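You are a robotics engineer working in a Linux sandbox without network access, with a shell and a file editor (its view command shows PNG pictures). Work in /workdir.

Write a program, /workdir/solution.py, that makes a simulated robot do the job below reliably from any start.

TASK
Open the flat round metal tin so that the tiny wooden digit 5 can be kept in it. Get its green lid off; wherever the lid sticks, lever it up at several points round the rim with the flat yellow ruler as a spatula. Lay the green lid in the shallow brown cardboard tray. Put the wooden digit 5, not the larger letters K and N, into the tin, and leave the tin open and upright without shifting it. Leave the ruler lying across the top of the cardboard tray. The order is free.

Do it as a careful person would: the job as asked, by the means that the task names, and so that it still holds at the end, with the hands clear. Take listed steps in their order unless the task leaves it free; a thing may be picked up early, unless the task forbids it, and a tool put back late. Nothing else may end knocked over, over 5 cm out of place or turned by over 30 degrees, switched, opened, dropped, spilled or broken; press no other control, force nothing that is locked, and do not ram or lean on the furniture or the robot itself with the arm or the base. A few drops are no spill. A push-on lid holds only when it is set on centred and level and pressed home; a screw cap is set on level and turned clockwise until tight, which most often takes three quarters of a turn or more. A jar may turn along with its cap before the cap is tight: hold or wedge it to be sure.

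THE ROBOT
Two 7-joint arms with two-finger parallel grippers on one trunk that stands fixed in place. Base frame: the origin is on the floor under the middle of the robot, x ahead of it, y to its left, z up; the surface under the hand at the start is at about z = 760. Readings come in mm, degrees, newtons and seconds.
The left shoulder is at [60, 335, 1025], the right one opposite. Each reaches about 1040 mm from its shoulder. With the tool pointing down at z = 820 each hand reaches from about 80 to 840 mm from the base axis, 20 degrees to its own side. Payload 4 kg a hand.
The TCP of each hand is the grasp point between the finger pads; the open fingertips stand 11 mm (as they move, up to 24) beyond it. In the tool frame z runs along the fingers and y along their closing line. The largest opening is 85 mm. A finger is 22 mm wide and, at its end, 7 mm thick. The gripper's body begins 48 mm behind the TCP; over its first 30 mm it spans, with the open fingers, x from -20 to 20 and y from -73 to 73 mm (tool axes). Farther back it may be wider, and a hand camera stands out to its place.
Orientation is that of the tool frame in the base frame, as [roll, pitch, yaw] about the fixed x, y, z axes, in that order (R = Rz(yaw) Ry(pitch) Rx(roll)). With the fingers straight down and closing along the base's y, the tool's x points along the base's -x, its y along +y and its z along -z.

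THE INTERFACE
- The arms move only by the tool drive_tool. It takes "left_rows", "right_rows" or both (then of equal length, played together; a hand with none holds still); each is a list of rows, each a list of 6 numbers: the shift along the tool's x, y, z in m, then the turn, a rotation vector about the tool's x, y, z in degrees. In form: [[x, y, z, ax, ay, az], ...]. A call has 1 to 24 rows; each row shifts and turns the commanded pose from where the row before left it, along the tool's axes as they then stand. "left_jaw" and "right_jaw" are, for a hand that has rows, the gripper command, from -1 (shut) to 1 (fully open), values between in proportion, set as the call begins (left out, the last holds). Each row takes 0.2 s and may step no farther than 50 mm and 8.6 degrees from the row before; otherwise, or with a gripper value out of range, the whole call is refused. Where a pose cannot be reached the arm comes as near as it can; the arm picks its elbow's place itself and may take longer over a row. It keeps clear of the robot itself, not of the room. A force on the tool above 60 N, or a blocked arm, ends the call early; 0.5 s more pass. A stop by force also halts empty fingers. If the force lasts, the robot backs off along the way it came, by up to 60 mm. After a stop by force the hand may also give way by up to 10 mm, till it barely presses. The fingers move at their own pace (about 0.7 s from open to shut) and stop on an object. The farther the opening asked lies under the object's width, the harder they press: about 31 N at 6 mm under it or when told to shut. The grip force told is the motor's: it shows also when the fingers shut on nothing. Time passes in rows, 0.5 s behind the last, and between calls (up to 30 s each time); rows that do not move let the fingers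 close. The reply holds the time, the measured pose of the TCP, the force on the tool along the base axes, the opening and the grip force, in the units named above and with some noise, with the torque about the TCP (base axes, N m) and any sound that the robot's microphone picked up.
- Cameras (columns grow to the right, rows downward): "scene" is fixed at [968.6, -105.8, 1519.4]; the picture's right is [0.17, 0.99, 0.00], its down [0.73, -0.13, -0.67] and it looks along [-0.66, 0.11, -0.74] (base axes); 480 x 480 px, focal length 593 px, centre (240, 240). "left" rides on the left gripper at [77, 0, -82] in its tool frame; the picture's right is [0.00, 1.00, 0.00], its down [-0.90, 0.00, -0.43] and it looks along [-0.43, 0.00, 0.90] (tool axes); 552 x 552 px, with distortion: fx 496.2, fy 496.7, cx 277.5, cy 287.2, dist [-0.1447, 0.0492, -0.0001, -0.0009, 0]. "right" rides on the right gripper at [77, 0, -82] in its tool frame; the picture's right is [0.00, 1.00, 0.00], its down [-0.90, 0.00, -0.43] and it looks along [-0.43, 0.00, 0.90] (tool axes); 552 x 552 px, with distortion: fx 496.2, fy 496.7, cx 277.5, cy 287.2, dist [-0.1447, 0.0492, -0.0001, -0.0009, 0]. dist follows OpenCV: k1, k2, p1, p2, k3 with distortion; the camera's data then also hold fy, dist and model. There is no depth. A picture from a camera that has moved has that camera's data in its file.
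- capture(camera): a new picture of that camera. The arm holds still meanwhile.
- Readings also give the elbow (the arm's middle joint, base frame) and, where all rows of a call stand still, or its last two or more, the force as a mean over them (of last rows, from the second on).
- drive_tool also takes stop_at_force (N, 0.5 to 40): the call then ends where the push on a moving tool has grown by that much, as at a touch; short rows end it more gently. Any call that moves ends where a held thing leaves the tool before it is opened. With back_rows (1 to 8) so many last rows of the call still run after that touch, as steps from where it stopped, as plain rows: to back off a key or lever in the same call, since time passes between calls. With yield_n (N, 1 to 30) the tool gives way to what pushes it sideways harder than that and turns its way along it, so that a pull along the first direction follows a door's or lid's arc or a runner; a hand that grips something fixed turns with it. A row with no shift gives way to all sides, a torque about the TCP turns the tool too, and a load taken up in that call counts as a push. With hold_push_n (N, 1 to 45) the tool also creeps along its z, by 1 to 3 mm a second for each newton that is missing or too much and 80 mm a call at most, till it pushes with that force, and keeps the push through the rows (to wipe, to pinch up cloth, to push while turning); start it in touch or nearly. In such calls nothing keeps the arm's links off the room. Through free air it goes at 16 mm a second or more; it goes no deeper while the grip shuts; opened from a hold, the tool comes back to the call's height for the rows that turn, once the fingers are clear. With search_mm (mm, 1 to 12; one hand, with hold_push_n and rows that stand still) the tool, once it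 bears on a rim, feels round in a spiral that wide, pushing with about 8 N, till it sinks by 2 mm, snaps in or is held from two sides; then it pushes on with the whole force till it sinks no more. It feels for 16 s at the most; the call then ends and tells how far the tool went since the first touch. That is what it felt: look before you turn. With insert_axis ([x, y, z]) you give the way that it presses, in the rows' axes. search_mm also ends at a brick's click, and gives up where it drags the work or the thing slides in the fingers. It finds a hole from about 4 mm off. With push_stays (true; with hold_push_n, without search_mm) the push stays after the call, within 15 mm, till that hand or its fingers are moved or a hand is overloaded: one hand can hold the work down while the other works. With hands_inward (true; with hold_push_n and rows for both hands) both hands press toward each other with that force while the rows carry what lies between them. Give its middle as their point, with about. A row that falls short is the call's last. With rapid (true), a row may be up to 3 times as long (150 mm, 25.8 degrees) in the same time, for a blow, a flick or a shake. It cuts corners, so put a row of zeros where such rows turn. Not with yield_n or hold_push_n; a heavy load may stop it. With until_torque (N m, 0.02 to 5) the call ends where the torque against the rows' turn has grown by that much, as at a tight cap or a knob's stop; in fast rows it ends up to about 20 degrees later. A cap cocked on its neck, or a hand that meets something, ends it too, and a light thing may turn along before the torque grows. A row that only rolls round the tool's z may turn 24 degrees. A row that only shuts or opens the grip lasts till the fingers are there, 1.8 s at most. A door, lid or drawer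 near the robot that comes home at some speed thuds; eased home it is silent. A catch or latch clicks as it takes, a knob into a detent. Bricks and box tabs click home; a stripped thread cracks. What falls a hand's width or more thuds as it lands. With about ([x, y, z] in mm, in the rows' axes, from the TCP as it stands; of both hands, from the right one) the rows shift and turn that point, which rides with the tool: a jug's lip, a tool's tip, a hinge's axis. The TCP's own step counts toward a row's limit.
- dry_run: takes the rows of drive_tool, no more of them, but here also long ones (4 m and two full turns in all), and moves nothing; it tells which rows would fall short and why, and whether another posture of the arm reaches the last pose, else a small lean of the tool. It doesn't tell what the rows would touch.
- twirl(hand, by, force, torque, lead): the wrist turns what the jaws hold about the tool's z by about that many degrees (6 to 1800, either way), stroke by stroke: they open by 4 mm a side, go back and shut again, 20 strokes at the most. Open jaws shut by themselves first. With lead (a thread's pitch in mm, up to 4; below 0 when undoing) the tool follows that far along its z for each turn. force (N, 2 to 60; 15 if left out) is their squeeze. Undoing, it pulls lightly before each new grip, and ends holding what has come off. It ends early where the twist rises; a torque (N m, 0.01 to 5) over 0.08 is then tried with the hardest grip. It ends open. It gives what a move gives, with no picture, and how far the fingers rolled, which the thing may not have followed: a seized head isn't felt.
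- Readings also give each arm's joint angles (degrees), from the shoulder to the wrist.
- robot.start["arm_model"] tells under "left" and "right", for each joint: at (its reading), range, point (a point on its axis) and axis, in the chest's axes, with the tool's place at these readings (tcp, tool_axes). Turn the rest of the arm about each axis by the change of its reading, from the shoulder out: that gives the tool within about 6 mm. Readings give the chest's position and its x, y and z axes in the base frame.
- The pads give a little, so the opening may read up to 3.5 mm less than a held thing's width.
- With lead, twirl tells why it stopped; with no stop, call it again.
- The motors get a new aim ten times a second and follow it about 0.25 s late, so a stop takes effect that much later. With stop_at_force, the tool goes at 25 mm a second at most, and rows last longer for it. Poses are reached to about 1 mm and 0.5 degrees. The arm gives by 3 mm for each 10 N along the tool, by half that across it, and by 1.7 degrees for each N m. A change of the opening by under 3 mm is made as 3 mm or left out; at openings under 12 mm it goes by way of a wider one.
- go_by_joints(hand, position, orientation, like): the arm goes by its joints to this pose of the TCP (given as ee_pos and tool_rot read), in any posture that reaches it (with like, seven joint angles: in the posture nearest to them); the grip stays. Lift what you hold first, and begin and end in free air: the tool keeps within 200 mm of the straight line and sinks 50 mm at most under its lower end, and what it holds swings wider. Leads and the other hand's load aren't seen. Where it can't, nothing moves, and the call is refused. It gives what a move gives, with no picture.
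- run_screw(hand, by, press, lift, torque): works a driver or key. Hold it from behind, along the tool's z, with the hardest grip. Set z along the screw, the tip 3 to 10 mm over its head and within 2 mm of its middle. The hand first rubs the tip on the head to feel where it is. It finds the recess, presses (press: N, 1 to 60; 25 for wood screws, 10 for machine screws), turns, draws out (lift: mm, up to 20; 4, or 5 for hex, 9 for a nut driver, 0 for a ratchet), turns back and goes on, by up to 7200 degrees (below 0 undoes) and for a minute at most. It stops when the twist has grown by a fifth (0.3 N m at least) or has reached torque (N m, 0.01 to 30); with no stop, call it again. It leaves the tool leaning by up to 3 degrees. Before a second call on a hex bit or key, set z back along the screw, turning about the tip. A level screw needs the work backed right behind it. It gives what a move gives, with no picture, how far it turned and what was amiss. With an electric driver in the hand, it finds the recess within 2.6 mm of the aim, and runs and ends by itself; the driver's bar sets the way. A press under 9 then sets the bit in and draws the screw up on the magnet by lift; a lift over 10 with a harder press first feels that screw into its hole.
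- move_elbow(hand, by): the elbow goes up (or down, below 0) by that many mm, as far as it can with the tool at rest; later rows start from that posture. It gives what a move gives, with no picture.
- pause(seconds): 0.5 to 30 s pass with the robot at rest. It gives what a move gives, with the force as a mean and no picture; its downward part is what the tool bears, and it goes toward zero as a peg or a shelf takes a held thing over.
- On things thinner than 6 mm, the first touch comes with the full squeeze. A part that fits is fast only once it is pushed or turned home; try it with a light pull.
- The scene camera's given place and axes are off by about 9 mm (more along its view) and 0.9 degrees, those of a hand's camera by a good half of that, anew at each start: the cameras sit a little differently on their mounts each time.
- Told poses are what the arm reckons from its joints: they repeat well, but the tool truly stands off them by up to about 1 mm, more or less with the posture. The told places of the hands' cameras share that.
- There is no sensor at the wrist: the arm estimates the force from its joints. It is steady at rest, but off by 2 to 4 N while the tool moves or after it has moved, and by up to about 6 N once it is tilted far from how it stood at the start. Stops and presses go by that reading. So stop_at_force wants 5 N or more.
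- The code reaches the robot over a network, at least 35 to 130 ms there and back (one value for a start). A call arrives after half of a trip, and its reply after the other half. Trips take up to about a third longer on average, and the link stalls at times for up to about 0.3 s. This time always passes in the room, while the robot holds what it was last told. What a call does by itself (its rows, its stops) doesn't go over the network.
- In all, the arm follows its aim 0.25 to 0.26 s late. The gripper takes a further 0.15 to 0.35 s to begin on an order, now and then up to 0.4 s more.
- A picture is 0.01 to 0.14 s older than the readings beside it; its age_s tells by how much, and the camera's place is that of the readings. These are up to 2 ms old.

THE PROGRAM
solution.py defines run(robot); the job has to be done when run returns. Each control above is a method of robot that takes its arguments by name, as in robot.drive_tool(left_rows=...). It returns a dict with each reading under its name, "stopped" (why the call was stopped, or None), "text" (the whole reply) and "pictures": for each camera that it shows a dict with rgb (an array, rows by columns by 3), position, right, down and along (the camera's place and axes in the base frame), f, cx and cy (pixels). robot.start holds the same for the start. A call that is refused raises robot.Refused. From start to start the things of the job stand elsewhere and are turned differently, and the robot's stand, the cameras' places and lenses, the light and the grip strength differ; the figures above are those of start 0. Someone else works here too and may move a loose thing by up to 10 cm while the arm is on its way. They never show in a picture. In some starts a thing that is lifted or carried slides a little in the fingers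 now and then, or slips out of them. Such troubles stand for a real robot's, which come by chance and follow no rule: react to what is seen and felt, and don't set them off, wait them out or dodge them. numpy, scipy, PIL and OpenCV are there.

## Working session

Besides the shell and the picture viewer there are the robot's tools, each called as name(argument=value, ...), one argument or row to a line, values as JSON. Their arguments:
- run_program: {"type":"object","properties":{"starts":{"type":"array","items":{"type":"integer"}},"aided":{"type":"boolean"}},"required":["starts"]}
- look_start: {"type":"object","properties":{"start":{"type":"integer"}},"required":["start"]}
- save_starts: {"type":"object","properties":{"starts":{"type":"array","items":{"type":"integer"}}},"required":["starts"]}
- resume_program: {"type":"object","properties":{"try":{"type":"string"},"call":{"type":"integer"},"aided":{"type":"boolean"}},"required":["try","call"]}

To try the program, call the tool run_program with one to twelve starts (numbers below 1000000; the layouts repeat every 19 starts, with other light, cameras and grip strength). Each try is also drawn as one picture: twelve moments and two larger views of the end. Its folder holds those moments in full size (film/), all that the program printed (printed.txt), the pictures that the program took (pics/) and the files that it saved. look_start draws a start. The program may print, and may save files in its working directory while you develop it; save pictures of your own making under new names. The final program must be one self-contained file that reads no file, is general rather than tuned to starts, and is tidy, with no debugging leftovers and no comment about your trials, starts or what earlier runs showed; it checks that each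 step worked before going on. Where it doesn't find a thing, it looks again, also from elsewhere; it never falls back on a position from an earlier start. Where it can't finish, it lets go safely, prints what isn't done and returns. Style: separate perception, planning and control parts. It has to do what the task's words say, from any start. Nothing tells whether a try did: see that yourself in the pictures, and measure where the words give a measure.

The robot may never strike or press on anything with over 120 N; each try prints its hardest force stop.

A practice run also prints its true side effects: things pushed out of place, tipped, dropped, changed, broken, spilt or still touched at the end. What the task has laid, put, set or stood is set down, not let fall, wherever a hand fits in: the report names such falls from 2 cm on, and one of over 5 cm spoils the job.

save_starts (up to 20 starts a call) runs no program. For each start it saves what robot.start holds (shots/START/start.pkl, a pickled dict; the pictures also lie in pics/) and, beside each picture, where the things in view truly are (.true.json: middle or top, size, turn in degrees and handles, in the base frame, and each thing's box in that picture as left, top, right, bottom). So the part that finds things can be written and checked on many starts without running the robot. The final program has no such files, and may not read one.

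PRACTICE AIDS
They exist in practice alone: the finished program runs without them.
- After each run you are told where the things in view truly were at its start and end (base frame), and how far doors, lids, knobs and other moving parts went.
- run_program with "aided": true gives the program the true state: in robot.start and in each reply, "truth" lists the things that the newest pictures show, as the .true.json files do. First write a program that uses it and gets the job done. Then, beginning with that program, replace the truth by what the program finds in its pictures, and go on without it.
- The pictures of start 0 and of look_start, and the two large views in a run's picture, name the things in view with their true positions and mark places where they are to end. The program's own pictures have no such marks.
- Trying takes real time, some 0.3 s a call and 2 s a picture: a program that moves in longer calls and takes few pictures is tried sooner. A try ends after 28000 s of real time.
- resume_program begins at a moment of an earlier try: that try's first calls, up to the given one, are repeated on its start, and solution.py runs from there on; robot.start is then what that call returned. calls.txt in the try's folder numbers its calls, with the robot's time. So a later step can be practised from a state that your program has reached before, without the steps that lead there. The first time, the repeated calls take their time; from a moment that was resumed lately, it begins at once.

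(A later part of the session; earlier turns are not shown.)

run_program(
  starts=[20,21,22,23,24,25,26,27,28,29],
  aided=true,
)

```text
start 20: the program ran to its end; ended at 264 s after 182 calls; force stops 0; side effects: none; picture: runs/012_start20/film.png
truly, at the start (base frame, mm): tin lid middle [520.0, 0.0, 775.0], turned 90.0 degrees; carton lid top [414.0, -225.0, 764.0], turned 92.0 degrees; wooden digit five middle [589.0, -144.0, 761.0], turned 157.0 degrees; needle tin middle [520.0, 0.0, 768.0], turned 90.0 degrees; ruler middle [392.0, 218.0, 761.0], turned 133.0 degrees; box lid middle [414.0, -225.0, 772.0], turned 92.0 degrees; wooden letter n middle [630.0, -295.0, 761.0], turned 65.0 degrees; plain panel middle [648.0, -197.0, 761.0], turned 85.0 degrees; wooden letter k middle [650.0, -330.0, 761.0], turned 110.0 degrees; slotted base middle [620.0, 90.0, 763.0], turned 94.0 degrees; engraved panel middle [658.0, -73.0, 761.0], turned 96.0 degrees; napkin holder middle [665.0, 325.0, 797.0], turned 93.0 degrees
truly, at the end (base frame, mm): tin lid middle [412.0, -200.0, 769.0], turned 91.0 degrees; carton lid top [414.0, -225.0, 764.0], turned 92.0 degrees; wooden digit five middle [520.0, 0.0, 765.0], turned 156.0 degrees; needle tin middle [520.0, 0.0, 768.0], turned 90.0 degrees; ruler middle [416.0, -226.0, 786.0], turned -178.0 degrees; box lid middle [414.0, -225.0, 772.0], turned 92.0 degrees; napkin holder middle [678.0, 450.0, 797.0], turned 86.0 degrees; napkin holder middle [665.0, 575.0, 797.0], turned 88.0 degrees; napkin holder middle [665.0, 325.0, 797.0], turned 93.0 degrees; mixing cup middle [600.0, 700.0, 781.0], turned 90.0 degrees; napkin holder middle [742.0, 323.0, 797.0], turned 89.0 degrees
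The job is done.
t 264 calls 182 pics 36

start 21: the program ran to its end; ended at 322 s after 208 calls; force stops 0; side effects: none; picture: runs/012_start21/film.png
truly, at the start (base frame, mm): tin lid middle [470.0, 50.0, 775.0], turned 90.0 degrees; carton lid top [423.0, -192.0, 764.0], turned -56.0 degrees; wooden digit five middle [514.0, 208.0, 761.0], turned 119.0 degrees; needle tin middle [470.0, 50.0, 768.0], turned 90.0 degrees; ruler middle [355.0, 211.0, 761.0], turned -70.0 degrees; box lid middle [423.0, -192.0, 772.0], turned -56.0 degrees; wooden letter n middle [580.0, -245.0, 761.0], turned 65.0 degrees; napkin holder middle [615.0, 375.0, 797.0], turned 93.0 degrees; plain panel middle [598.0, -147.0, 761.0], turned 85.0 degrees; wooden letter k middle [600.0, -280.0, 761.0], turned 110.0 degrees; slotted base middle [570.0, 140.0, 763.0], turned 94.0 degrees; napkin holder middle [692.0, 373.0, 797.0], turned 89.0 degrees; engraved panel middle [608.0, -23.0, 761.0], turned 96.0 degrees; napkin holder middle [628.0, 500.0, 797.0], turned 86.0 degrees; varnish bottle middle [807.0, 270.0, 820.0], turned 152.0 degrees
truly, at the end (base frame, mm): tin lid middle [410.0, -171.0, 769.0], turned 96.0 degrees; carton lid top [423.0, -192.0, 764.0], turned -56.0 degrees; wooden digit five middle [473.0, 48.0, 765.0], turned 122.0 degrees; needle tin middle [474.0, 48.0, 768.0], turned 91.0 degrees; ruler middle [424.0, -191.0, 786.0], turned 34.0 degrees; box lid middle [423.0, -192.0, 772.0], turned -56.0 degrees; napkin holder middle [615.0, 375.0, 797.0], turned 93.0 degrees; wooden letter k middle [600.0, -280.0, 761.0], turned 110.0 degrees; wooden letter n middle [580.0, -245.0, 761.0], turned 65.0 degrees; slotted base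 middle [570.0, 140.0, 763.0], turned 94.0 degrees; plain panel middle [598.0, -147.0, 761.0], turned 85.0 degrees
Trouble: the load has left the fingers
Trouble: the load has left the fingers
Trouble: the fingers did not shut on the thing
The job is done.
t 322 calls 208 pics 46

start 22: the program ran to its end; ended at 326 s after 224 calls; force stops 0; side effects: none; picture: runs/012_start22/film.png
truly, at the start (base frame, mm): tin lid middle [520.0, 50.0, 775.0], turned 90.0 degrees; carton lid top [456.0, -112.0, 764.0], turned -28.0 degrees; wooden digit five middle [394.0, 209.0, 761.0], turned 99.0 degrees; needle tin middle [520.0, 50.0, 768.0], turned 90.0 degrees; ruler middle [427.0, 145.0, 761.0], turned 174.0 degrees; box lid middle [456.0, -112.0, 772.0], turned -28.0 degrees; napkin holder middle [665.0, 375.0, 797.0], turned 93.0 degrees; napkin holder middle [742.0, 373.0, 797.0], turned 89.0 degrees; napkin holder middle [678.0, 500.0, 797.0], turned 86.0 degrees; slotted base middle [620.0, 140.0, 763.0], turned 94.0 degrees; napkin holder middle [785.0, 479.0, 798.0], turned 84.0 degrees; varnish bottle middle [857.0, 270.0, 820.0], turned 152.0 degrees; plain panel middle [648.0, -147.0, 761.0], turned 85.0 degrees; bottle cap middle [850.0, 359.0, 768.0], turned 90.0 degrees; wooden letter n middle [630.0, -245.0, 761.0], turned 65.0 degrees; engraved panel middle [658.0, -23.0, 761.0], turned 96.0 degrees
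truly, at the end (base frame, mm): tin lid middle [435.0, -102.0, 769.0], turned 92.0 degrees; carton lid top [456.0, -112.0, 764.0], turned -28.0 degrees; wooden digit five middle [519.0, 49.0, 765.0], turned 98.0 degrees; needle tin middle [520.0, 49.0, 768.0], turned 90.0 degrees; ruler middle [464.0, -140.0, 786.0], turned -118.0 degrees; box lid middle [456.0, -112.0, 772.0], turned -28.0 degrees; napkin holder middle [665.0, 375.0, 797.0], turned 93.0 degrees; wooden letter k middle [650.0, -280.0, 761.0], turned 110.0 degrees; napkin holder middle [742.0, 373.0, 797.0], turned 89.0 degrees; wooden letter n middle [630.0, -245.0, 761.0], turned 65.0 degrees; slotted base middle [620.0, 140.0, 763.0], turned 94.0 degrees; plain panel middle [648.0, -147.0, 761.0], turned 85.0 degrees
Trouble: the fingertips did not come down beside the ruler
Trouble: the fingertips did not come down beside the ruler
Trouble: the fingertips did not come down beside the ruler
The job is done.
t 326 calls 224 pics 45

start 23: the program ran to its end; ended at 363 s after 239 calls; force stops 0; side effects: none; picture: runs/012_start23/film.png
truly, at the start (base frame, mm): tin lid middle [520.0, 0.0, 775.0], turned 90.0 degrees; carton lid top [454.0, -265.0, 764.0], turned 90.0 degrees; wooden digit five middle [506.0, 211.0, 761.0], turned 12.0 degrees; needle tin middle [520.0, 0.0, 768.0], turned 90.0 degrees; ruler middle [338.0, 62.0, 761.0], turned -84.0 degrees; box lid middle [454.0, -265.0, 772.0], turned 90.0 degrees; wooden letter n middle [630.0, -295.0, 761.0], turned 65.0 degrees; slotted base middle [620.0, 90.0, 763.0], turned 94.0 degrees; wooden letter k middle [650.0, -330.0, 761.0], turned 110.0 degrees; plain panel middle [648.0, -197.0, 761.0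], turned 85.0 degrees; napkin holder middle [665.0, 325.0, 797.0], turned 93.0 degrees; engraved panel middle [658.0, -73.0, 761.0], turned 96.0 degrees; napkin holder middle [742.0, 323.0, 797.0], turned 89.0 degrees
truly, at the end (base frame, mm): tin lid middle [454.0, -239.0, 769.0], turned 89.0 degrees; carton lid top [454.0, -265.0, 764.0], turned 90.0 degrees; wooden digit five middle [521.0, 1.0, 765.0], turned 20.0 degrees; needle tin middle [519.0, 0.0, 768.0], turned 90.0 degrees; ruler middle [453.0, -265.0, 786.0], turned 0.0 degrees; box lid middle [454.0, -265.0, 772.0], turned 90.0 degrees; napkin holder middle [665.0, 325.0, 797.0], turned 93.0 degrees; wooden letter k middle [650.0, -330.0, 761.0], turned 110.0 degrees; wooden letter n middle [630.0, -295.0, 761.0], turned 65.0 degrees; plain panel middle [648.0, -197.0, 761.0], turned 85.0 degrees
Trouble: the load has left the fingers
Trouble: the digit is not where it was
Trouble: the load has left the fingers
The job is done.
t 363 calls 239 pics 49

start 24: the program ran to its end; ended at 429 s after 283 calls; force stops 0; side effects: none; picture: runs/012_start24/film.png
truly, at the start (base frame, mm): tin lid middle [520.0, 50.0, 775.0], turned 90.0 degrees; carton lid top [439.0, -220.0, 764.0], turned -26.0 degrees; wooden digit five middle [582.0, -63.0, 761.0], turned -51.0 degrees; needle tin middle [520.0, 50.0, 768.0], turned 90.0 degrees; ruler middle [333.0, 75.0, 761.0], turned 82.0 degrees; box lid middle [439.0, -220.0, 772.0], turned -26.0 degrees; slotted base middle [620.0, 140.0, 763.0], turned 94.0 degrees; engraved panel middle [658.0, -23.0, 761.0], turned 96.0 degrees; napkin holder middle [665.0, 375.0, 797.0], turned 93.0 degrees; wooden letter n middle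 [630.0, -245.0, 761.0], turned 65.0 degrees; plain panel middle [648.0, -147.0, 761.0], turned 85.0 degrees; varnish bottle middle [857.0, 270.0, 820.0], turned 152.0 degrees; wooden letter k middle [650.0, -280.0, 761.0], turned 110.0 degrees
truly, at the end (base frame, mm): tin lid middle [417.0, -209.0, 769.0], turned 97.0 degrees; carton lid top [439.0, -220.0, 764.0], turned -26.0 degrees; wooden digit five middle [520.0, 50.0, 765.0], turned -54.0 degrees; needle tin middle [520.0, 50.0, 768.0], turned 90.0 degrees; ruler middle [427.0, -189.0, 786.0], turned 64.0 degrees; box lid middle [439.0, -220.0, 772.0], turned -26.0 degrees; wooden letter k middle [650.0, -280.0, 761.0], turned 110.0 degrees; wooden letter n middle [630.0, -245.0, 761.0], turned 65.0 degrees; slotted base middle [620.0, 140.0, 763.0], turned 94.0 degrees; plain panel middle [648.0, -147.0, 761.0], turned 85.0 degrees
Trouble: the load has left the fingers
Trouble: the load has left the fingers
Trouble: the load has left the fingers
Trouble: the load has left the fingers
Trouble: the load has left the fingers
Trouble: the load has left the fingers
Trouble: the ruler is not where it was
The job is done.
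t 429 calls 283 pics 61

start 25: the program ran to its end; ended at 460 s after 295 calls; force stops 0; side effects: none; picture: runs/012_start25/film.png
truly, at the start (base frame, mm): tin lid middle [470.0, 100.0, 775.0], turned 90.0 degrees; carton lid top [367.0, -164.0, 764.0], turned 62.0 degrees; wooden digit five middle [239.0, 58.0, 761.0], turned -13.0 degrees; needle tin middle [470.0, 100.0, 768.0], turned 90.0 degrees; ruler middle [291.0, 282.0, 761.0], turned -66.0 degrees; box lid middle [367.0, -164.0, 772.0], turned 62.0 degrees; wooden letter n middle [580.0, -195.0, 761.0], turned 65.0 degrees; plain panel middle [598.0, -97.0, 761.0], turned 85.0 degrees; wooden letter k middle [600.0, -230.0, 761.0], turned 110.0 degrees; slotted base middle [570.0, 190.0, 763.0], turned 94.0 degrees; engraved panel middle [608.0, 27.0, 761.0], turned 96.0 degrees; napkin holder middle [615.0, 425.0, 797.0], turned 93.0 degrees; sanding block middle [800.0, -220.0, 775.0], turned 170.0 degrees; napkin holder middle [692.0, 423.0, 797.0], turned 89.0 degrees; scorched panel middle [799.0, -66.0, 761.0], turned 102.0 degrees; varnish bottle middle [807.0, 320.0, 820.0], turned 152.0 degrees
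truly, at the end (base frame, mm): tin lid middle [380.0, -143.0, 769.0], turned 93.0 degrees; carton lid top [366.0, -166.0, 764.0], turned 62.0 degrees; wooden digit five middle [473.0, 98.0, 765.0], turned -16.0 degrees; needle tin middle [472.0, 99.0, 768.0], turned 91.0 degrees; ruler middle [359.0, -112.0, 786.0], turned -28.0 degrees; box lid middle [366.0, -166.0, 772.0], turned 62.0 degrees; wooden letter k middle [600.0, -230.0, 761.0], turned 110.0 degrees; wooden letter n middle [580.0, -195.0, 761.0], turned 65.0 degrees; slotted base middle [570.0, 190.0, 763.0], turned 94.0 degrees
Trouble: the load has left the fingers
Trouble: the load has left the fingers
Trouble: the load has left the fingers
Trouble: the load has left the fingers
Trouble: the load has left the fingers
Trouble: the load has left the fingers
Trouble: the ruler is not where it was
Trouble: the ruler is not where it was
Trouble: the ruler is not where it was
Not done: laying the ruler across the tray.
t 460 calls 295 pics 61

start 26: the program ran to its end; ended at 381 s after 254 calls; force stops 0; side effects: none; picture: runs/012_start26/film.png
truly, at the start (base frame, mm): tin lid middle [520.0, 100.0, 775.0], turned 90.0 degrees; carton lid top [438.0, -161.0, 764.0], turned -55.0 degrees; wooden digit five middle [288.0, -60.0, 761.0], turned -4.0 degrees; needle tin middle [520.0, 100.0, 768.0], turned 90.0 degrees; ruler middle [410.0, 262.0, 761.0], turned 25.0 degrees; box lid middle [438.0, -161.0, 772.0], turned -55.0 degrees; slotted base middle [620.0, 190.0, 763.0], turned 94.0 degrees; wooden letter n middle [630.0, -195.0, 761.0], turned 65.0 degrees; plain panel middle [648.0, -97.0, 761.0], turned 85.0 degrees; wooden letter k middle [650.0, -230.0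, 761.0], turned 110.0 degrees; napkin holder middle [665.0, 425.0, 797.0], turned 93.0 degrees; engraved panel middle [658.0, 27.0, 761.0], turned 96.0 degrees; napkin holder middle [742.0, 423.0, 797.0], turned 89.0 degrees; sanding block middle [850.0, -220.0, 775.0], turned 170.0 degrees; varnish bottle middle [857.0, 320.0, 820.0], turned 152.0 degrees; napkin holder middle [678.0, 550.0, 797.0], turned 86.0 degrees
truly, at the end (base frame, mm): tin lid middle [425.0, -140.0, 769.0], turned 95.0 degrees; carton lid top [438.0, -161.0, 764.0], turned -55.0 degrees; wooden digit five middle [521.0, 99.0, 765.0], turned 4.0 degrees; needle tin middle [520.0, 100.0, 768.0], turned 90.0 degrees; ruler middle [438.0, -163.0, 786.0], turned 35.0 degrees; box lid middle [438.0, -161.0, 772.0], turned -55.0 degrees; slotted base middle [620.0, 190.0, 763.0], turned 94.0 degrees; wooden letter n middle [630.0, -195.0, 761.0], turned 65.0 degrees
Trouble: the load has left the fingers
Trouble: the load has left the fingers
Trouble: the load has left the fingers
The job is done.
t 380 calls 254 pics 52

start 27: the program ran to its end; ended at 270 s after 178 calls; force stops 0; side effects: none; picture: runs/012_start27/film.png
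truly, at the start (base frame, mm): tin lid middle [470.0, 0.0, 775.0], turned 90.0 degrees; carton lid top [444.0, -254.0, 764.0], turned 78.0 degrees; wooden digit five middle [299.0, 166.0, 761.0], turned -159.0 degrees; ruler middle [378.0, 60.0, 761.0], turned 100.0 degrees; box lid middle [444.0, -254.0, 772.0], turned 78.0 degrees; slotted base middle [570.0, 90.0, 763.0], turned 94.0 degrees; wooden letter n middle [580.0, -295.0, 761.0], turned 65.0 degrees; wooden letter k middle [600.0, -330.0, 761.0], turned 110.0 degrees; plain panel middle [598.0, -197.0, 761.0], turned 85.0 degrees; napkin holder middle [615.0, 325.0, 797.0], turned 93.0 degrees; engraved panel middle [608.0, -73.0, 761.0], turned 96.0 degrees; napkin holder middle [692.0, 323.0, 797.0], turned 89.0 degrees; varnish bottle middle [807.0, 220.0, 820.0], turned 152.0 degrees; sanding block middle [800.0, -320.0, 775.0], turned 170.0 degrees; napkin holder middle [628.0, 450.0, 797.0], turned 86.0 degrees; scorched panel middle [799.0, -167.0, 761.0], turned 102.0 degrees
truly, at the end (base frame, mm): tin lid middle [450.0, -230.0, 769.0], turned 93.0 degrees; carton lid top [444.0, -254.0, 764.0], turned 78.0 degrees; wooden digit five middle [471.0, -1.0, 765.0], turned -160.0 degrees; needle tin middle [471.0, 0.0, 768.0], turned 90.0 degrees; ruler middle [445.0, -254.0, 786.0], turned 168.0 degrees; box lid middle [444.0, -254.0, 772.0], turned 78.0 degrees; napkin holder middle [628.0, 450.0, 797.0], turned 86.0 degrees; napkin holder middle [615.0, 575.0, 797.0], turned 88.0 degrees; napkin holder middle [615.0, 325.0, 797.0], turned 93.0 degrees; wooden letter k middle [600.0, -330.0, 761.0], turned 110.0 degrees; wooden letter n middle [580.0, -295.0, 761.0], turned 65.0 degrees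; napkin holder middle [715.0, 557.0, 798.0], turned 86.0 degrees; napkin holder middle [692.0, 323.0, 797.0], turned 89.0 degrees; napkin holder middle [735.0, 429.0, 798.0], turned 84.0 degrees; plain panel middle [598.0, -197.0, 761.0], turned 85.0 degrees; paper sheet middle [809.0, 473.0, 760.0], its own corners [[918.0, 267.0, 760.0], [904.0, 679.0, 760.0], [669.0, 671.0, 760.0], [720.0, 276.0, 760.0]], 100% lying open
The job is done.
t 270 calls 178 pics 36

start 28: the program ran to its end; ended at 256 s after 175 calls; force stops 0; side effects: none; picture: runs/012_start28/film.png
truly, at the start (base frame, mm): tin lid middle [470.0, 0.0, 775.0], turned 90.0 degrees; carton lid top [374.0, -195.0, 764.0], turned -44.0 degrees; wooden digit five middle [534.0, -165.0, 761.0], turned -111.0 degrees; needle tin middle [470.0, 0.0, 768.0], turned 90.0 degrees; ruler middle [289.0, 107.0, 761.0], turned -99.0 degrees; box lid middle [374.0, -195.0, 772.0], turned -44.0 degrees; wooden letter n middle [580.0, -295.0, 761.0], turned 65.0 degrees; wooden letter k middle [600.0, -330.0, 761.0], turned 110.0 degrees; plain panel middle [598.0, -197.0, 761.0], turned 85.0 degrees; slotted base middle [570.0, 90.0, 763.0], turned 94.0 degrees; engraved panel middle [608.0, -73.0, 761.0], turned 96.0 degrees; napkin holder middle [615.0, 325.0, 797.0], turned 93.0 degrees; sanding block middle [800.0, -320.0, 775.0], turned 170.0 degrees
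truly, at the end (base frame, mm): tin lid middle [356.0, -177.0, 769.0], turned 91.0 degrees; carton lid top [374.0, -195.0, 764.0], turned -44.0 degrees; wooden digit five middle [470.0, 0.0, 765.0], turned -112.0 degrees; needle tin middle [470.0, -1.0, 768.0], turned 90.0 degrees; ruler middle [374.0, -196.0, 786.0], turned 47.0 degrees; box lid middle [374.0, -195.0, 772.0], turned -44.0 degrees; wooden letter n middle [580.0, -295.0, 761.0], turned 65.0 degrees; plain panel middle [598.0, -197.0, 761.0], turned 85.0 degrees
The job is done.
t 256 calls 175 pics 36

start 29: the program ran to its end; ended at 282 s after 193 calls; force stops 0; side effects: none; picture: runs/012_start29/film.png
truly, at the start (base frame, mm): tin lid middle [520.0, 0.0, 775.0], turned 90.0 degrees; carton lid top [494.0, -205.0, 764.0], turned 66.0 degrees; wooden digit five middle [418.0, 90.0, 761.0], turned -67.0 degrees; needle tin middle [520.0, 0.0, 768.0], turned 90.0 degrees; ruler middle [353.0, 45.0, 761.0], turned 85.0 degrees; box lid middle [494.0, -205.0, 772.0], turned 66.0 degrees; slotted base middle [620.0, 90.0, 763.0], turned 94.0 degrees; wooden letter n middle [630.0, -295.0, 761.0], turned 65.0 degrees; wooden letter k middle [650.0, -330.0, 761.0], turned 110.0 degrees; plain panel middle [648.0, -197.0, 761.0], turned 85.0 degrees; napkin holder middle [665.0, 325.0, 797.0], turned 93.0 degrees; engraved panel middle [658.0, -73.0, 761.0], turned 96.0 degrees; napkin holder middle [742.0, 323.0, 797.0], turned 89.0 degrees
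truly, at the end (base frame, mm): tin lid middle [522.0, 0.0, 777.0], turned 90.0 degrees; carton lid top [494.0, -205.0, 764.0], turned 66.0 degrees; wooden digit five middle [418.0, 90.0, 761.0], turned -67.0 degrees; needle tin middle [520.0, 0.0, 768.0], turned 90.0 degrees; ruler middle [421.0, -145.0, 779.0], turned -97.0 degrees; box lid middle [494.0, -205.0, 772.0], turned 66.0 degrees; wooden letter k middle [650.0, -330.0, 761.0], turned 110.0 degrees; wooden letter n middle [630.0, -295.0, 761.0], turned 65.0 degrees; plain panel middle [648.0, -197.0, 761.0], turned 85.0 degrees
Trouble: the ruler is not where it was
Trouble: the load has left the fingers
Trouble: the load has left the fingers
Trouble: the lid is not where it was
Trouble: the lid is not where it was
Trouble: the lid is not where it was
Trouble: the ruler is not where it was
Trouble: the ruler is not where it was
Trouble: the ruler is not where it was
Trouble: the ruler is not where it was
Trouble: the ruler is not where it was
Trouble: the ruler is not where it was
Not done: laying the lid in the tray; putting the digit 5 into the tin; laying the ruler across the tray.
t 282 calls 193 pics 52
```

```bash
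cd /workdir && for s in 21 23 24 25 26 29; do echo "== $s"; grep -B3 -A0 'load has left' runs/012_start$s/log.txt | sed -E 's/ j=\[[^]]*\]//' | cut -c1-230 | grep -v '^--' | grep -v '^!!' | awk 'NR%3!=1'; done
```

```text
== 21
 46 t=66 pinch l n=4 p=[393.4, 106.9, 786.5] yaw=-69.9 F=[0.5, 2.2, -1.6] w=34.0 g=20.6  
 47 t=68 pinch l n=8 p=[392.8, 107.1, 814.5] yaw=-69.8 F=[0.2, 2.7, -0.1] w=27.4 g=0.1 stopped in row 7 (left hand): the held thing left the tool; the comman 
101 t=149 prise l n=12 p=[400.9, -2.6, 792.0] yaw=34.9 F=[1.1, 3.3, 0.4] w=34.0 g=20.4  
102 t=150 carry l n=6 p=[401.1, -2.0, 812.8] yaw=34.9 F=[0.2, 1.8, 0.1] w=26.6 g=0.1 stopped in row 5 (left hand): the held thing left the tool; the comman 
== 23
 76 t=108 prise l n=11 p=[447.2, 42.5, 792.9] yaw=-29.9 F=[-2.2, -1.1, -0.5] w=33.8 g=23.0  
 77 t=110 lever_lid l n=24 p=[433.0, 12.4, 801.6] yaw=-9.1 F=[-0.4, -1.5, -0.2] w=27.4 g=0.3 stopped in row 9 (left hand): the held thing left the tool; the comman 
179 t=259 carry l n=2 p=[497.8, 156.0, 818.9] yaw=-73.5 F=[0.0, -2.5, -1.3] w=14.0 g=18.8  
180 t=260 carry l n=10 p=[504.9, 104.0, 819.0] yaw=-73.5 F=[0.1, -0.9, -1.1] w=10.4 g=0.1 stopped in row 4 (left hand): the held thing left the tool; the comman 
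== 24
 62 t=93 lever_lid l n=2 p=[449.7, 90.8, 794.6] yaw=-30.1 F=[-2.5, 0.5, 0.7] w=34.0 g=25.1  
 63 t=95 lever_lid l n=2 p=[449.8, 90.8, 794.9] yaw=-30.1 F=[-2.2, 1.1, 1.2] w=26.8 g=0.0 stopped in row 2 (left hand): the held thing left the tool; the comman 
108 t=166 carry l n=6 p=[317.7, -36.5, 818.1] yaw=-98.0 F=[-0.6, 0.0, 0.0] w=34.0 g=25.5  
109 t=168 put_back l n=7 p=[317.8, -36.7, 790.7] yaw=-98.0 F=[-1.1, -0.2, 0.4] w=26.8 g=0.2 stopped in row 7 (left hand): the held thing left the tool; the comman 
157 t=235 carry r n=2 p=[582.6, -61.7, 818.8] yaw=40.0 F=[1.6, -1.0, -0.7] w=13.9 g=18.9  
158 t=237 carry r n=9 p=[541.4, 10.2, 819.4] yaw=40.0 F=[0.3, -0.7, -0.8] w=8.8 g=0.0 stopped in row 6 (right hand): the held thing left the tool; the comma 
211 t=313 carry r n=2 p=[330.1, 74.0, 817.8] yaw=81.9 F=[2.3, -0.8, -0.3] w=34.0 g=29.7  
212 t=316 carry r n=24 p=[363.7, -15.7, 818.1] yaw=64.1 F=[0.0, -1.3, -1.3] w=25.9 g=0.1 stopped in row 11 (right hand): the held thing left the tool; the comm 
231 t=340 pinch r n=4 p=[356.3, 4.1, 786.5] yaw=63.2 F=[1.8, -1.1, -2.2] w=34.0 g=29.9  
232 t=342 pinch r n=8 p=[356.5, 4.0, 806.5] yaw=63.2 F=[2.4, -0.4, -2.2] w=25.9 g=0.1 stopped in row 5 (right hand): the held thing left the tool; the comma 
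253 t=369 carry r n=2 p=[356.4, 5.0, 818.8] yaw=62.8 F=[0.7, 0.0, -1.5] w=34.0 g=29.0  
254 t=372 carry r n=16 p=[436.5, -211.5, 818.8] yaw=64.1 F=[0.0, 0.2, -0.4] w=25.9 g=0.1 stopped in row 15 (right hand): the held thing left the tool; the comm 
== 25
 66 t=93 prise l n=12 p=[477.8, 185.8, 792.5] yaw=-94.8 F=[-0.9, -0.6, 0.2] w=34.0 g=17.3  
 67 t=96 lever_lid l n=24 p=[432.7, 179.1, 801.3] yaw=-64.4 F=[-0.5, 0.0, 1.3] w=26.5 g=0.0 stopped in row 12 (left hand): the held thing left the tool; the comma 
 85 t=123 carry l n=2 p=[435.1, 184.8, 818.6] yaw=-69.0 F=[-0.5, -0.7, -0.4] w=34.0 g=17.6  
 86 t=126 carry l n=16 p=[429.7, 178.9, 818.6] yaw=-27.8 F=[-0.1, -1.1, 0.6] w=26.5 g=0.0 stopped in row 12 (left hand): the held thing left the tool; the comma 
131 t=194 carry l n=13 p=[338.0, 181.2, 818.8] yaw=-65.5 F=[1.2, -1.7, 0.1] w=34.0 g=17.7  
132 t=196 put_back l n=7 p=[337.9, 179.8, 791.1] yaw=-65.5 F=[-0.2, -2.2, -0.4] w=26.5 g=0.0 stopped in row 7 (left hand): the held thing left the tool; the comman 
215 t=322 carry r n=2 p=[290.0, 279.7, 817.8] yaw=114.3 F=[0.0, -0.2, -1.9] w=34.0 g=17.9  
216 t=324 carry r n=24 p=[314.3, 150.0, 819.1] yaw=114.2 F=[-0.8, 0.4, 0.0] w=26.5 g=0.1 stopped in row 8 (right hand): the held thing left the tool; the comma 
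238 t=356 carry l n=2 p=[303.8, 171.8, 818.7] yaw=-65.5 F=[-1.0, 0.1, 0.1] w=34.0 g=17.7  
239 t=361 carry l n=24 p=[341.9, -22.9, 817.3] yaw=-28.3 F=[-1.1, -1.4, 0.2] w=24.1 g=0.1 stopped in row 22 (left hand): the held thing left the tool; the comma 
258 t=387 carry l n=2 p=[337.9, 12.4, 818.2] yaw=-28.4 F=[1.9, -1.0, 1.2] w=34.0 g=18.0  
259 t=390 carry l n=12 p=[365.6, -146.7, 817.8] yaw=-28.3 F=[-0.1, -1.7, 1.5] w=27.2 g=0.1 stopped in row 11 (left hand): the held thing left the tool; the comma 
== 26
    find_ruler_tip [-44.2  -0.2 -21.3]  ruler=[537.0, 296.0],-95.0,t6,z[767.0, 802.0]
 82 t=116 prise l n=3 p=[527.2, 177.7, 794.3] yaw=-94.9 F=[-1.2, -1.6, 0.6] w=26.8 g=0.1 stopped in row 3 (left hand): the held thing left the tool; the comman 
168 t=237 pinch r n=4 p=[288.4, -59.8, 787.5] yaw=84.1 F=[0.7, 0.0, -1.6] w=14.0 g=25.7  
169 t=239 pinch r n=8 p=[287.7, -59.7, 819.3] yaw=84.1 F=[-0.2, 0.7, -1.7] w=7.2 g=0.1 stopped in row 8 (right hand): the held thing left the tool; the comma 
222 t=328 carry l n=2 p=[411.1, 264.2, 818.5] yaw=24.6 F=[0.1, -1.1, -1.3] w=34.0 g=43.1  
223 t=330 carry l n=24 p=[415.1, 193.7, 818.7] yaw=35.3 F=[-0.3, 1.0, 0.7] w=23.2 g=0.1 stopped in row 8 (left hand): the held thing left the tool; the comman 
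== 29
 76 t=105 prise l n=12 p=[527.9, 85.0, 794.3] yaw=-94.7 F=[-0.1, -1.5, 0.6] w=34.0 g=36.3  
 77 t=109 lever_lid l n=24 p=[461.6, 68.8, 803.2] yaw=-50.2 F=[1.3, 0.7, 1.7] w=26.9 g=0.2 stopped in row 17 (left hand): the held thing left the tool; the comma 
124 t=174 carry l n=6 p=[449.2, -49.1, 818.6] yaw=35.2 F=[0.4, -0.1, -0.9] w=34.0 g=36.6  
125 t=178 carry l n=24 p=[437.6, -7.4, 818.1] yaw=84.9 F=[-0.1, -1.3, 0.3] w=25.3 g=0.2 stopped in row 16 (left hand): the held thing left the tool; the comma 
```

```bash
cd /workdir && for s in 20 21 22 23 24 25 26 27 28 29; do echo "== $s"; grep -E 'find_ruler_tip|^!!' runs/012_start$s/log.txt | sed -E 's/ +find_ruler_tip//; s/ruler=\[[^]]*\],//; s/!! Trouble: //' | cut -c1-60 | tr '\n' '|'; echo; grep -E 'move_lid' runs/012_start$s/log.txt | sed -E 's/ j=\[[^]]*\]//' | cut -c1-130 | tail -3|head -2; done
```

```text
== 20
 [-44.1  -0.4 -21.7]  -160.0,t0,z[795.0, 801.0]| [-44.1  -0.4 -21.6]  -161.0,t8,z[766.0, 815.0]| [-43.7  -0.5 -21.6]  143.0,t8,z[766.0, 814.0]| [-44.   -0.3 -21.7]  85.0,t8,z[765.0, 814.0]|!! The job is done.|
118 t=168 move_lid r n=6 p=[412.2, -199.7, 787.2] yaw=1.4 F=[-0.8, 0.1, 0.8] w=66.5 g=18.2  
119 t=171 move_lid r n=10 p=[412.2, -199.8, 782.7] yaw=1.4 F=[-0.7, 0.2, 1.5] w=66.5 g=17.9 stopped in row 9 (right hand): the for
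== 21
the load has left the fingers| [-44.    0.2 -20.3]  -95.0,t4,z[774.0, 801.0]| [-44.1   0.1 -19.8]  -95.0,t4,z[768.0, 791.0]| [-43.1   0.2 -18.6]  -30.0,t1,z[769.0, 773.0]| [-43.6   0.3 -18.5]  35.0,t1,z[767.0, 771.0]|the load has left the fingers|the fingers did not shut on the thing|!! The job is done.|
124 t=183 move_lid r n=6 p=[409.6, -170.9, 787.2] yaw=34.5 F=[-1.2, 0.2, 2.0] w=65.9 g=19.5  
125 t=185 move_lid r n=10 p=[409.6, -171.2, 782.9] yaw=34.5 F=[-0.7, 0.1, 2.2] w=65.9 g=19.7 stopped in row 8 (right hand): the fo
== 22
 [-44.8  -0.1 -21.4]  -175.0,t0,z[795.0, 799.0]| [-44.7  -0.1 -21.3]  -175.0,t9,z[765.0, 815.0]| [-44.4  -0.  -21.1]  135.0,t8,z[766.0, 812.0]| [-44.9  -0.1 -21.2]  85.0,t8,z[765.0, 812.0]|the fingertips did not come down beside the ruler|the fingertips did not come down beside the ruler|the fingertips did not come down beside the ruler|!! The job is done.|
119 t=164 move_lid r n=7 p=[434.1, -101.9, 786.9] yaw=62.3 F=[-0.7, -0.2, 1.2] w=65.5 g=25.1  
120 t=166 move_lid r n=9 p=[434.9, -101.4, 784.0] yaw=62.3 F=[0.2, -0.7, 0.6] w=65.5 g=25.5 stopped in row 8 (right hand): the for
== 23
 [-44.5  -0.3 -21.2]  -94.0,t0,z[795.0, 799.0]| [-44.5  -0.3 -21.1]  -95.0,t8,z[766.0, 811.0]| [-43.8  -0.3 -20.5]  -30.0,t6,z[767.0, 800.0]|the load has left the fingers| [-44.3  -0.2 -21.2]  35.0,t0,z[795.0, 798.0]| [-44.2  -0.2 -21.2]  35.0,t8,z[766.0, 813.0]|the digit is not where it was|the load has left the fingers|!! The job is done.|
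145 t=211 move_lid r n=7 p=[455.3, -239.4, 787.6] yaw=0.0 F=[0.3, -0.2, 0.4] w=66.2 g=22.5  
146 t=214 move_lid r n=10 p=[455.0, -239.5, 782.5] yaw=0.0 F=[-0.4, -0.2, 0.9] w=66.2 g=23.0 stopped in row 8 (right hand): the fo
== 24
 [-43.6   0.2 -21.3]  85.0,t0,z[794.0, 797.0]| [-43.7   0.1 -20.9]  85.0,t8,z[766.0, 812.0]|the load has left the fingers| [-43.6  -0.1 -20.8]  -145.0,t0,z[796.0, 800.0]| [-43.5  -0.1 -20.8]  -145.0,t8,z[766.0, 812.0]| [-43.2  -0.3 -20.7]  150.0,t8,z[765.0, 812.0]|the load has left the fingers|the load has left the fingers|the load has left the fingers|the load has left the fingers|the load has left the fingers|the ruler is not where it was|!! The job is done.|
132 t=202 move_lid r n=6 p=[416.8, -208.1, 787.2] yaw=64.1 F=[0.6, -1.0, -0.4] w=65.2 g=22.3  
133 t=204 move_lid r n=10 p=[417.2, -208.2, 783.6] yaw=64.1 F=[0.8, -0.5, -0.5] w=65.2 g=23.2 stopped in row 8 (right hand): the f
== 25
 [-44.   -0.5 -20.2]  -95.0,t4,z[776.0, 800.0]| [-44.2  -0.5 -19.6]  -95.0,t4,z[767.0, 791.0]|the load has left the fingers|the load has left the fingers| [-43.9  -0.6 -21.4]  -27.0,t1,z[795.0, 800.0]| [-43.8  -0.5 -21.2]  -27.0,t9,z[766.0, 815.0]| [-44.2  -0.4 -21.2]  40.0,t9,z[765.0, 816.0]|the load has left the fingers|the load has left the fingers|the load has left the fingers|the load has left the fingers|the ruler is not where it was|the ruler is not where it was|the ruler is not where it was|!! Not done: laying the ruler across the tray.|
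157 t=232 move_lid r n=6 p=[380.0, -142.2, 787.4] yaw=-28.4 F=[-0.4, 0.3, 1.5] w=65.6 g=17.7  
158 t=234 move_lid r n=10 p=[380.2, -141.9, 782.7] yaw=-28.5 F=[-0.7, -1.1, 0.3] w=65.6 g=17.9 stopped in row 10 (right hand): the
== 26
 [-44.3  -0.4 -22. ]  35.0,t0,z[796.0, 800.0]| [-44.3  -0.4 -22. ]  35.0,t8,z[766.0, 813.0]| [-43.7  -0.4 -21.3]  -30.0,t6,z[768.0, 804.0]| [-44.2  -0.2 -21.3]  -95.0,t6,z[767.0, 802.0]|the load has left the fingers| [-43.9  -0.  -22.5]  -95.0,t0,z[795.0, 799.0]| [-44.   -0.1 -22.1]  -95.0,t8,z[767.0, 813.0]|the load has left the fingers|the load has left the fingers|!! The job is done.|
148 t=212 move_lid r n=6 p=[425.4, -141.0, 786.8] yaw=35.4 F=[-0.5, 0.5, -0.2] w=65.6 g=37.6  
149 t=214 move_lid r n=9 p=[425.5, -140.7, 782.8] yaw=35.5 F=[-0.2, -0.2, -0.3] w=65.6 g=37.2 stopped in row 7 (right hand): the f
== 27
 [-44.9   0.  -21.7]  85.0,t0,z[795.0, 798.0]| [-45.   -0.  -21.1]  85.0,t8,z[766.0, 813.0]| [-44.7  -0.2 -21.2]  157.0,t8,z[766.0, 812.0]| [-45.1  -0.  -20.9]  -130.0,t8,z[766.0, 813.0]|!! The job is done.|
117 t=172 move_lid r n=6 p=[449.6, -229.7, 787.0] yaw=-12.2 F=[1.0, -1.5, 1.8] w=66.1 g=18.2  
118 t=174 move_lid r n=10 p=[449.8, -229.7, 783.1] yaw=-12.2 F=[0.7, -0.4, 2.0] w=66.1 g=19.0 stopped in row 8 (right hand): the f
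== 28
 [-44.1   0.2 -21.5]  -95.0,t0,z[793.0, 796.0]| [-44.2   0.1 -21.2]  -95.0,t8,z[766.0, 813.0]| [-43.6   0.  -21.1]  -42.0,t8,z[766.0, 813.0]| [-44.    0.  -21.3]  10.0,t8,z[766.0, 814.0]|!! The job is done.|
119 t=170 move_lid r n=6 p=[355.9, -177.4, 787.4] yaw=46.2 F=[0.6, -0.4, -0.4] w=66.4 g=24.9  
120 t=172 move_lid r n=10 p=[356.4, -177.0, 783.6] yaw=46.2 F=[-0.2, 0.2, 1.3] w=66.4 g=25.4 stopped in row 8 (right hand): the fo
== 29
the ruler is not where it was| [-44.6  -0.3 -21.7]  85.0,t0,z[793.0, 796.0]| [-44.6  -0.3 -21.4]  85.0,t8,z[766.0, 813.0]|the load has left the fingers| [-44.1   0.1 -20.7]  150.0,t5,z[795.0, 801.0]| [-44.    0.  -20.4]  150.0,t9,z[765.0, 814.0]| [-44.4   0.2 -20.3]  -145.0,t9,z[765.0, 812.0]|the load has left the fingers|the lid is not where it was|the lid is not where it was|the lid is not where it was|the ruler is not where it was|the ruler is not where it was|the ruler is not where it was|the ruler is not where it was|the ruler is not where it was|the ruler is not where it was|!! Not done: laying the lid in the tray; putting the digit 5|
```

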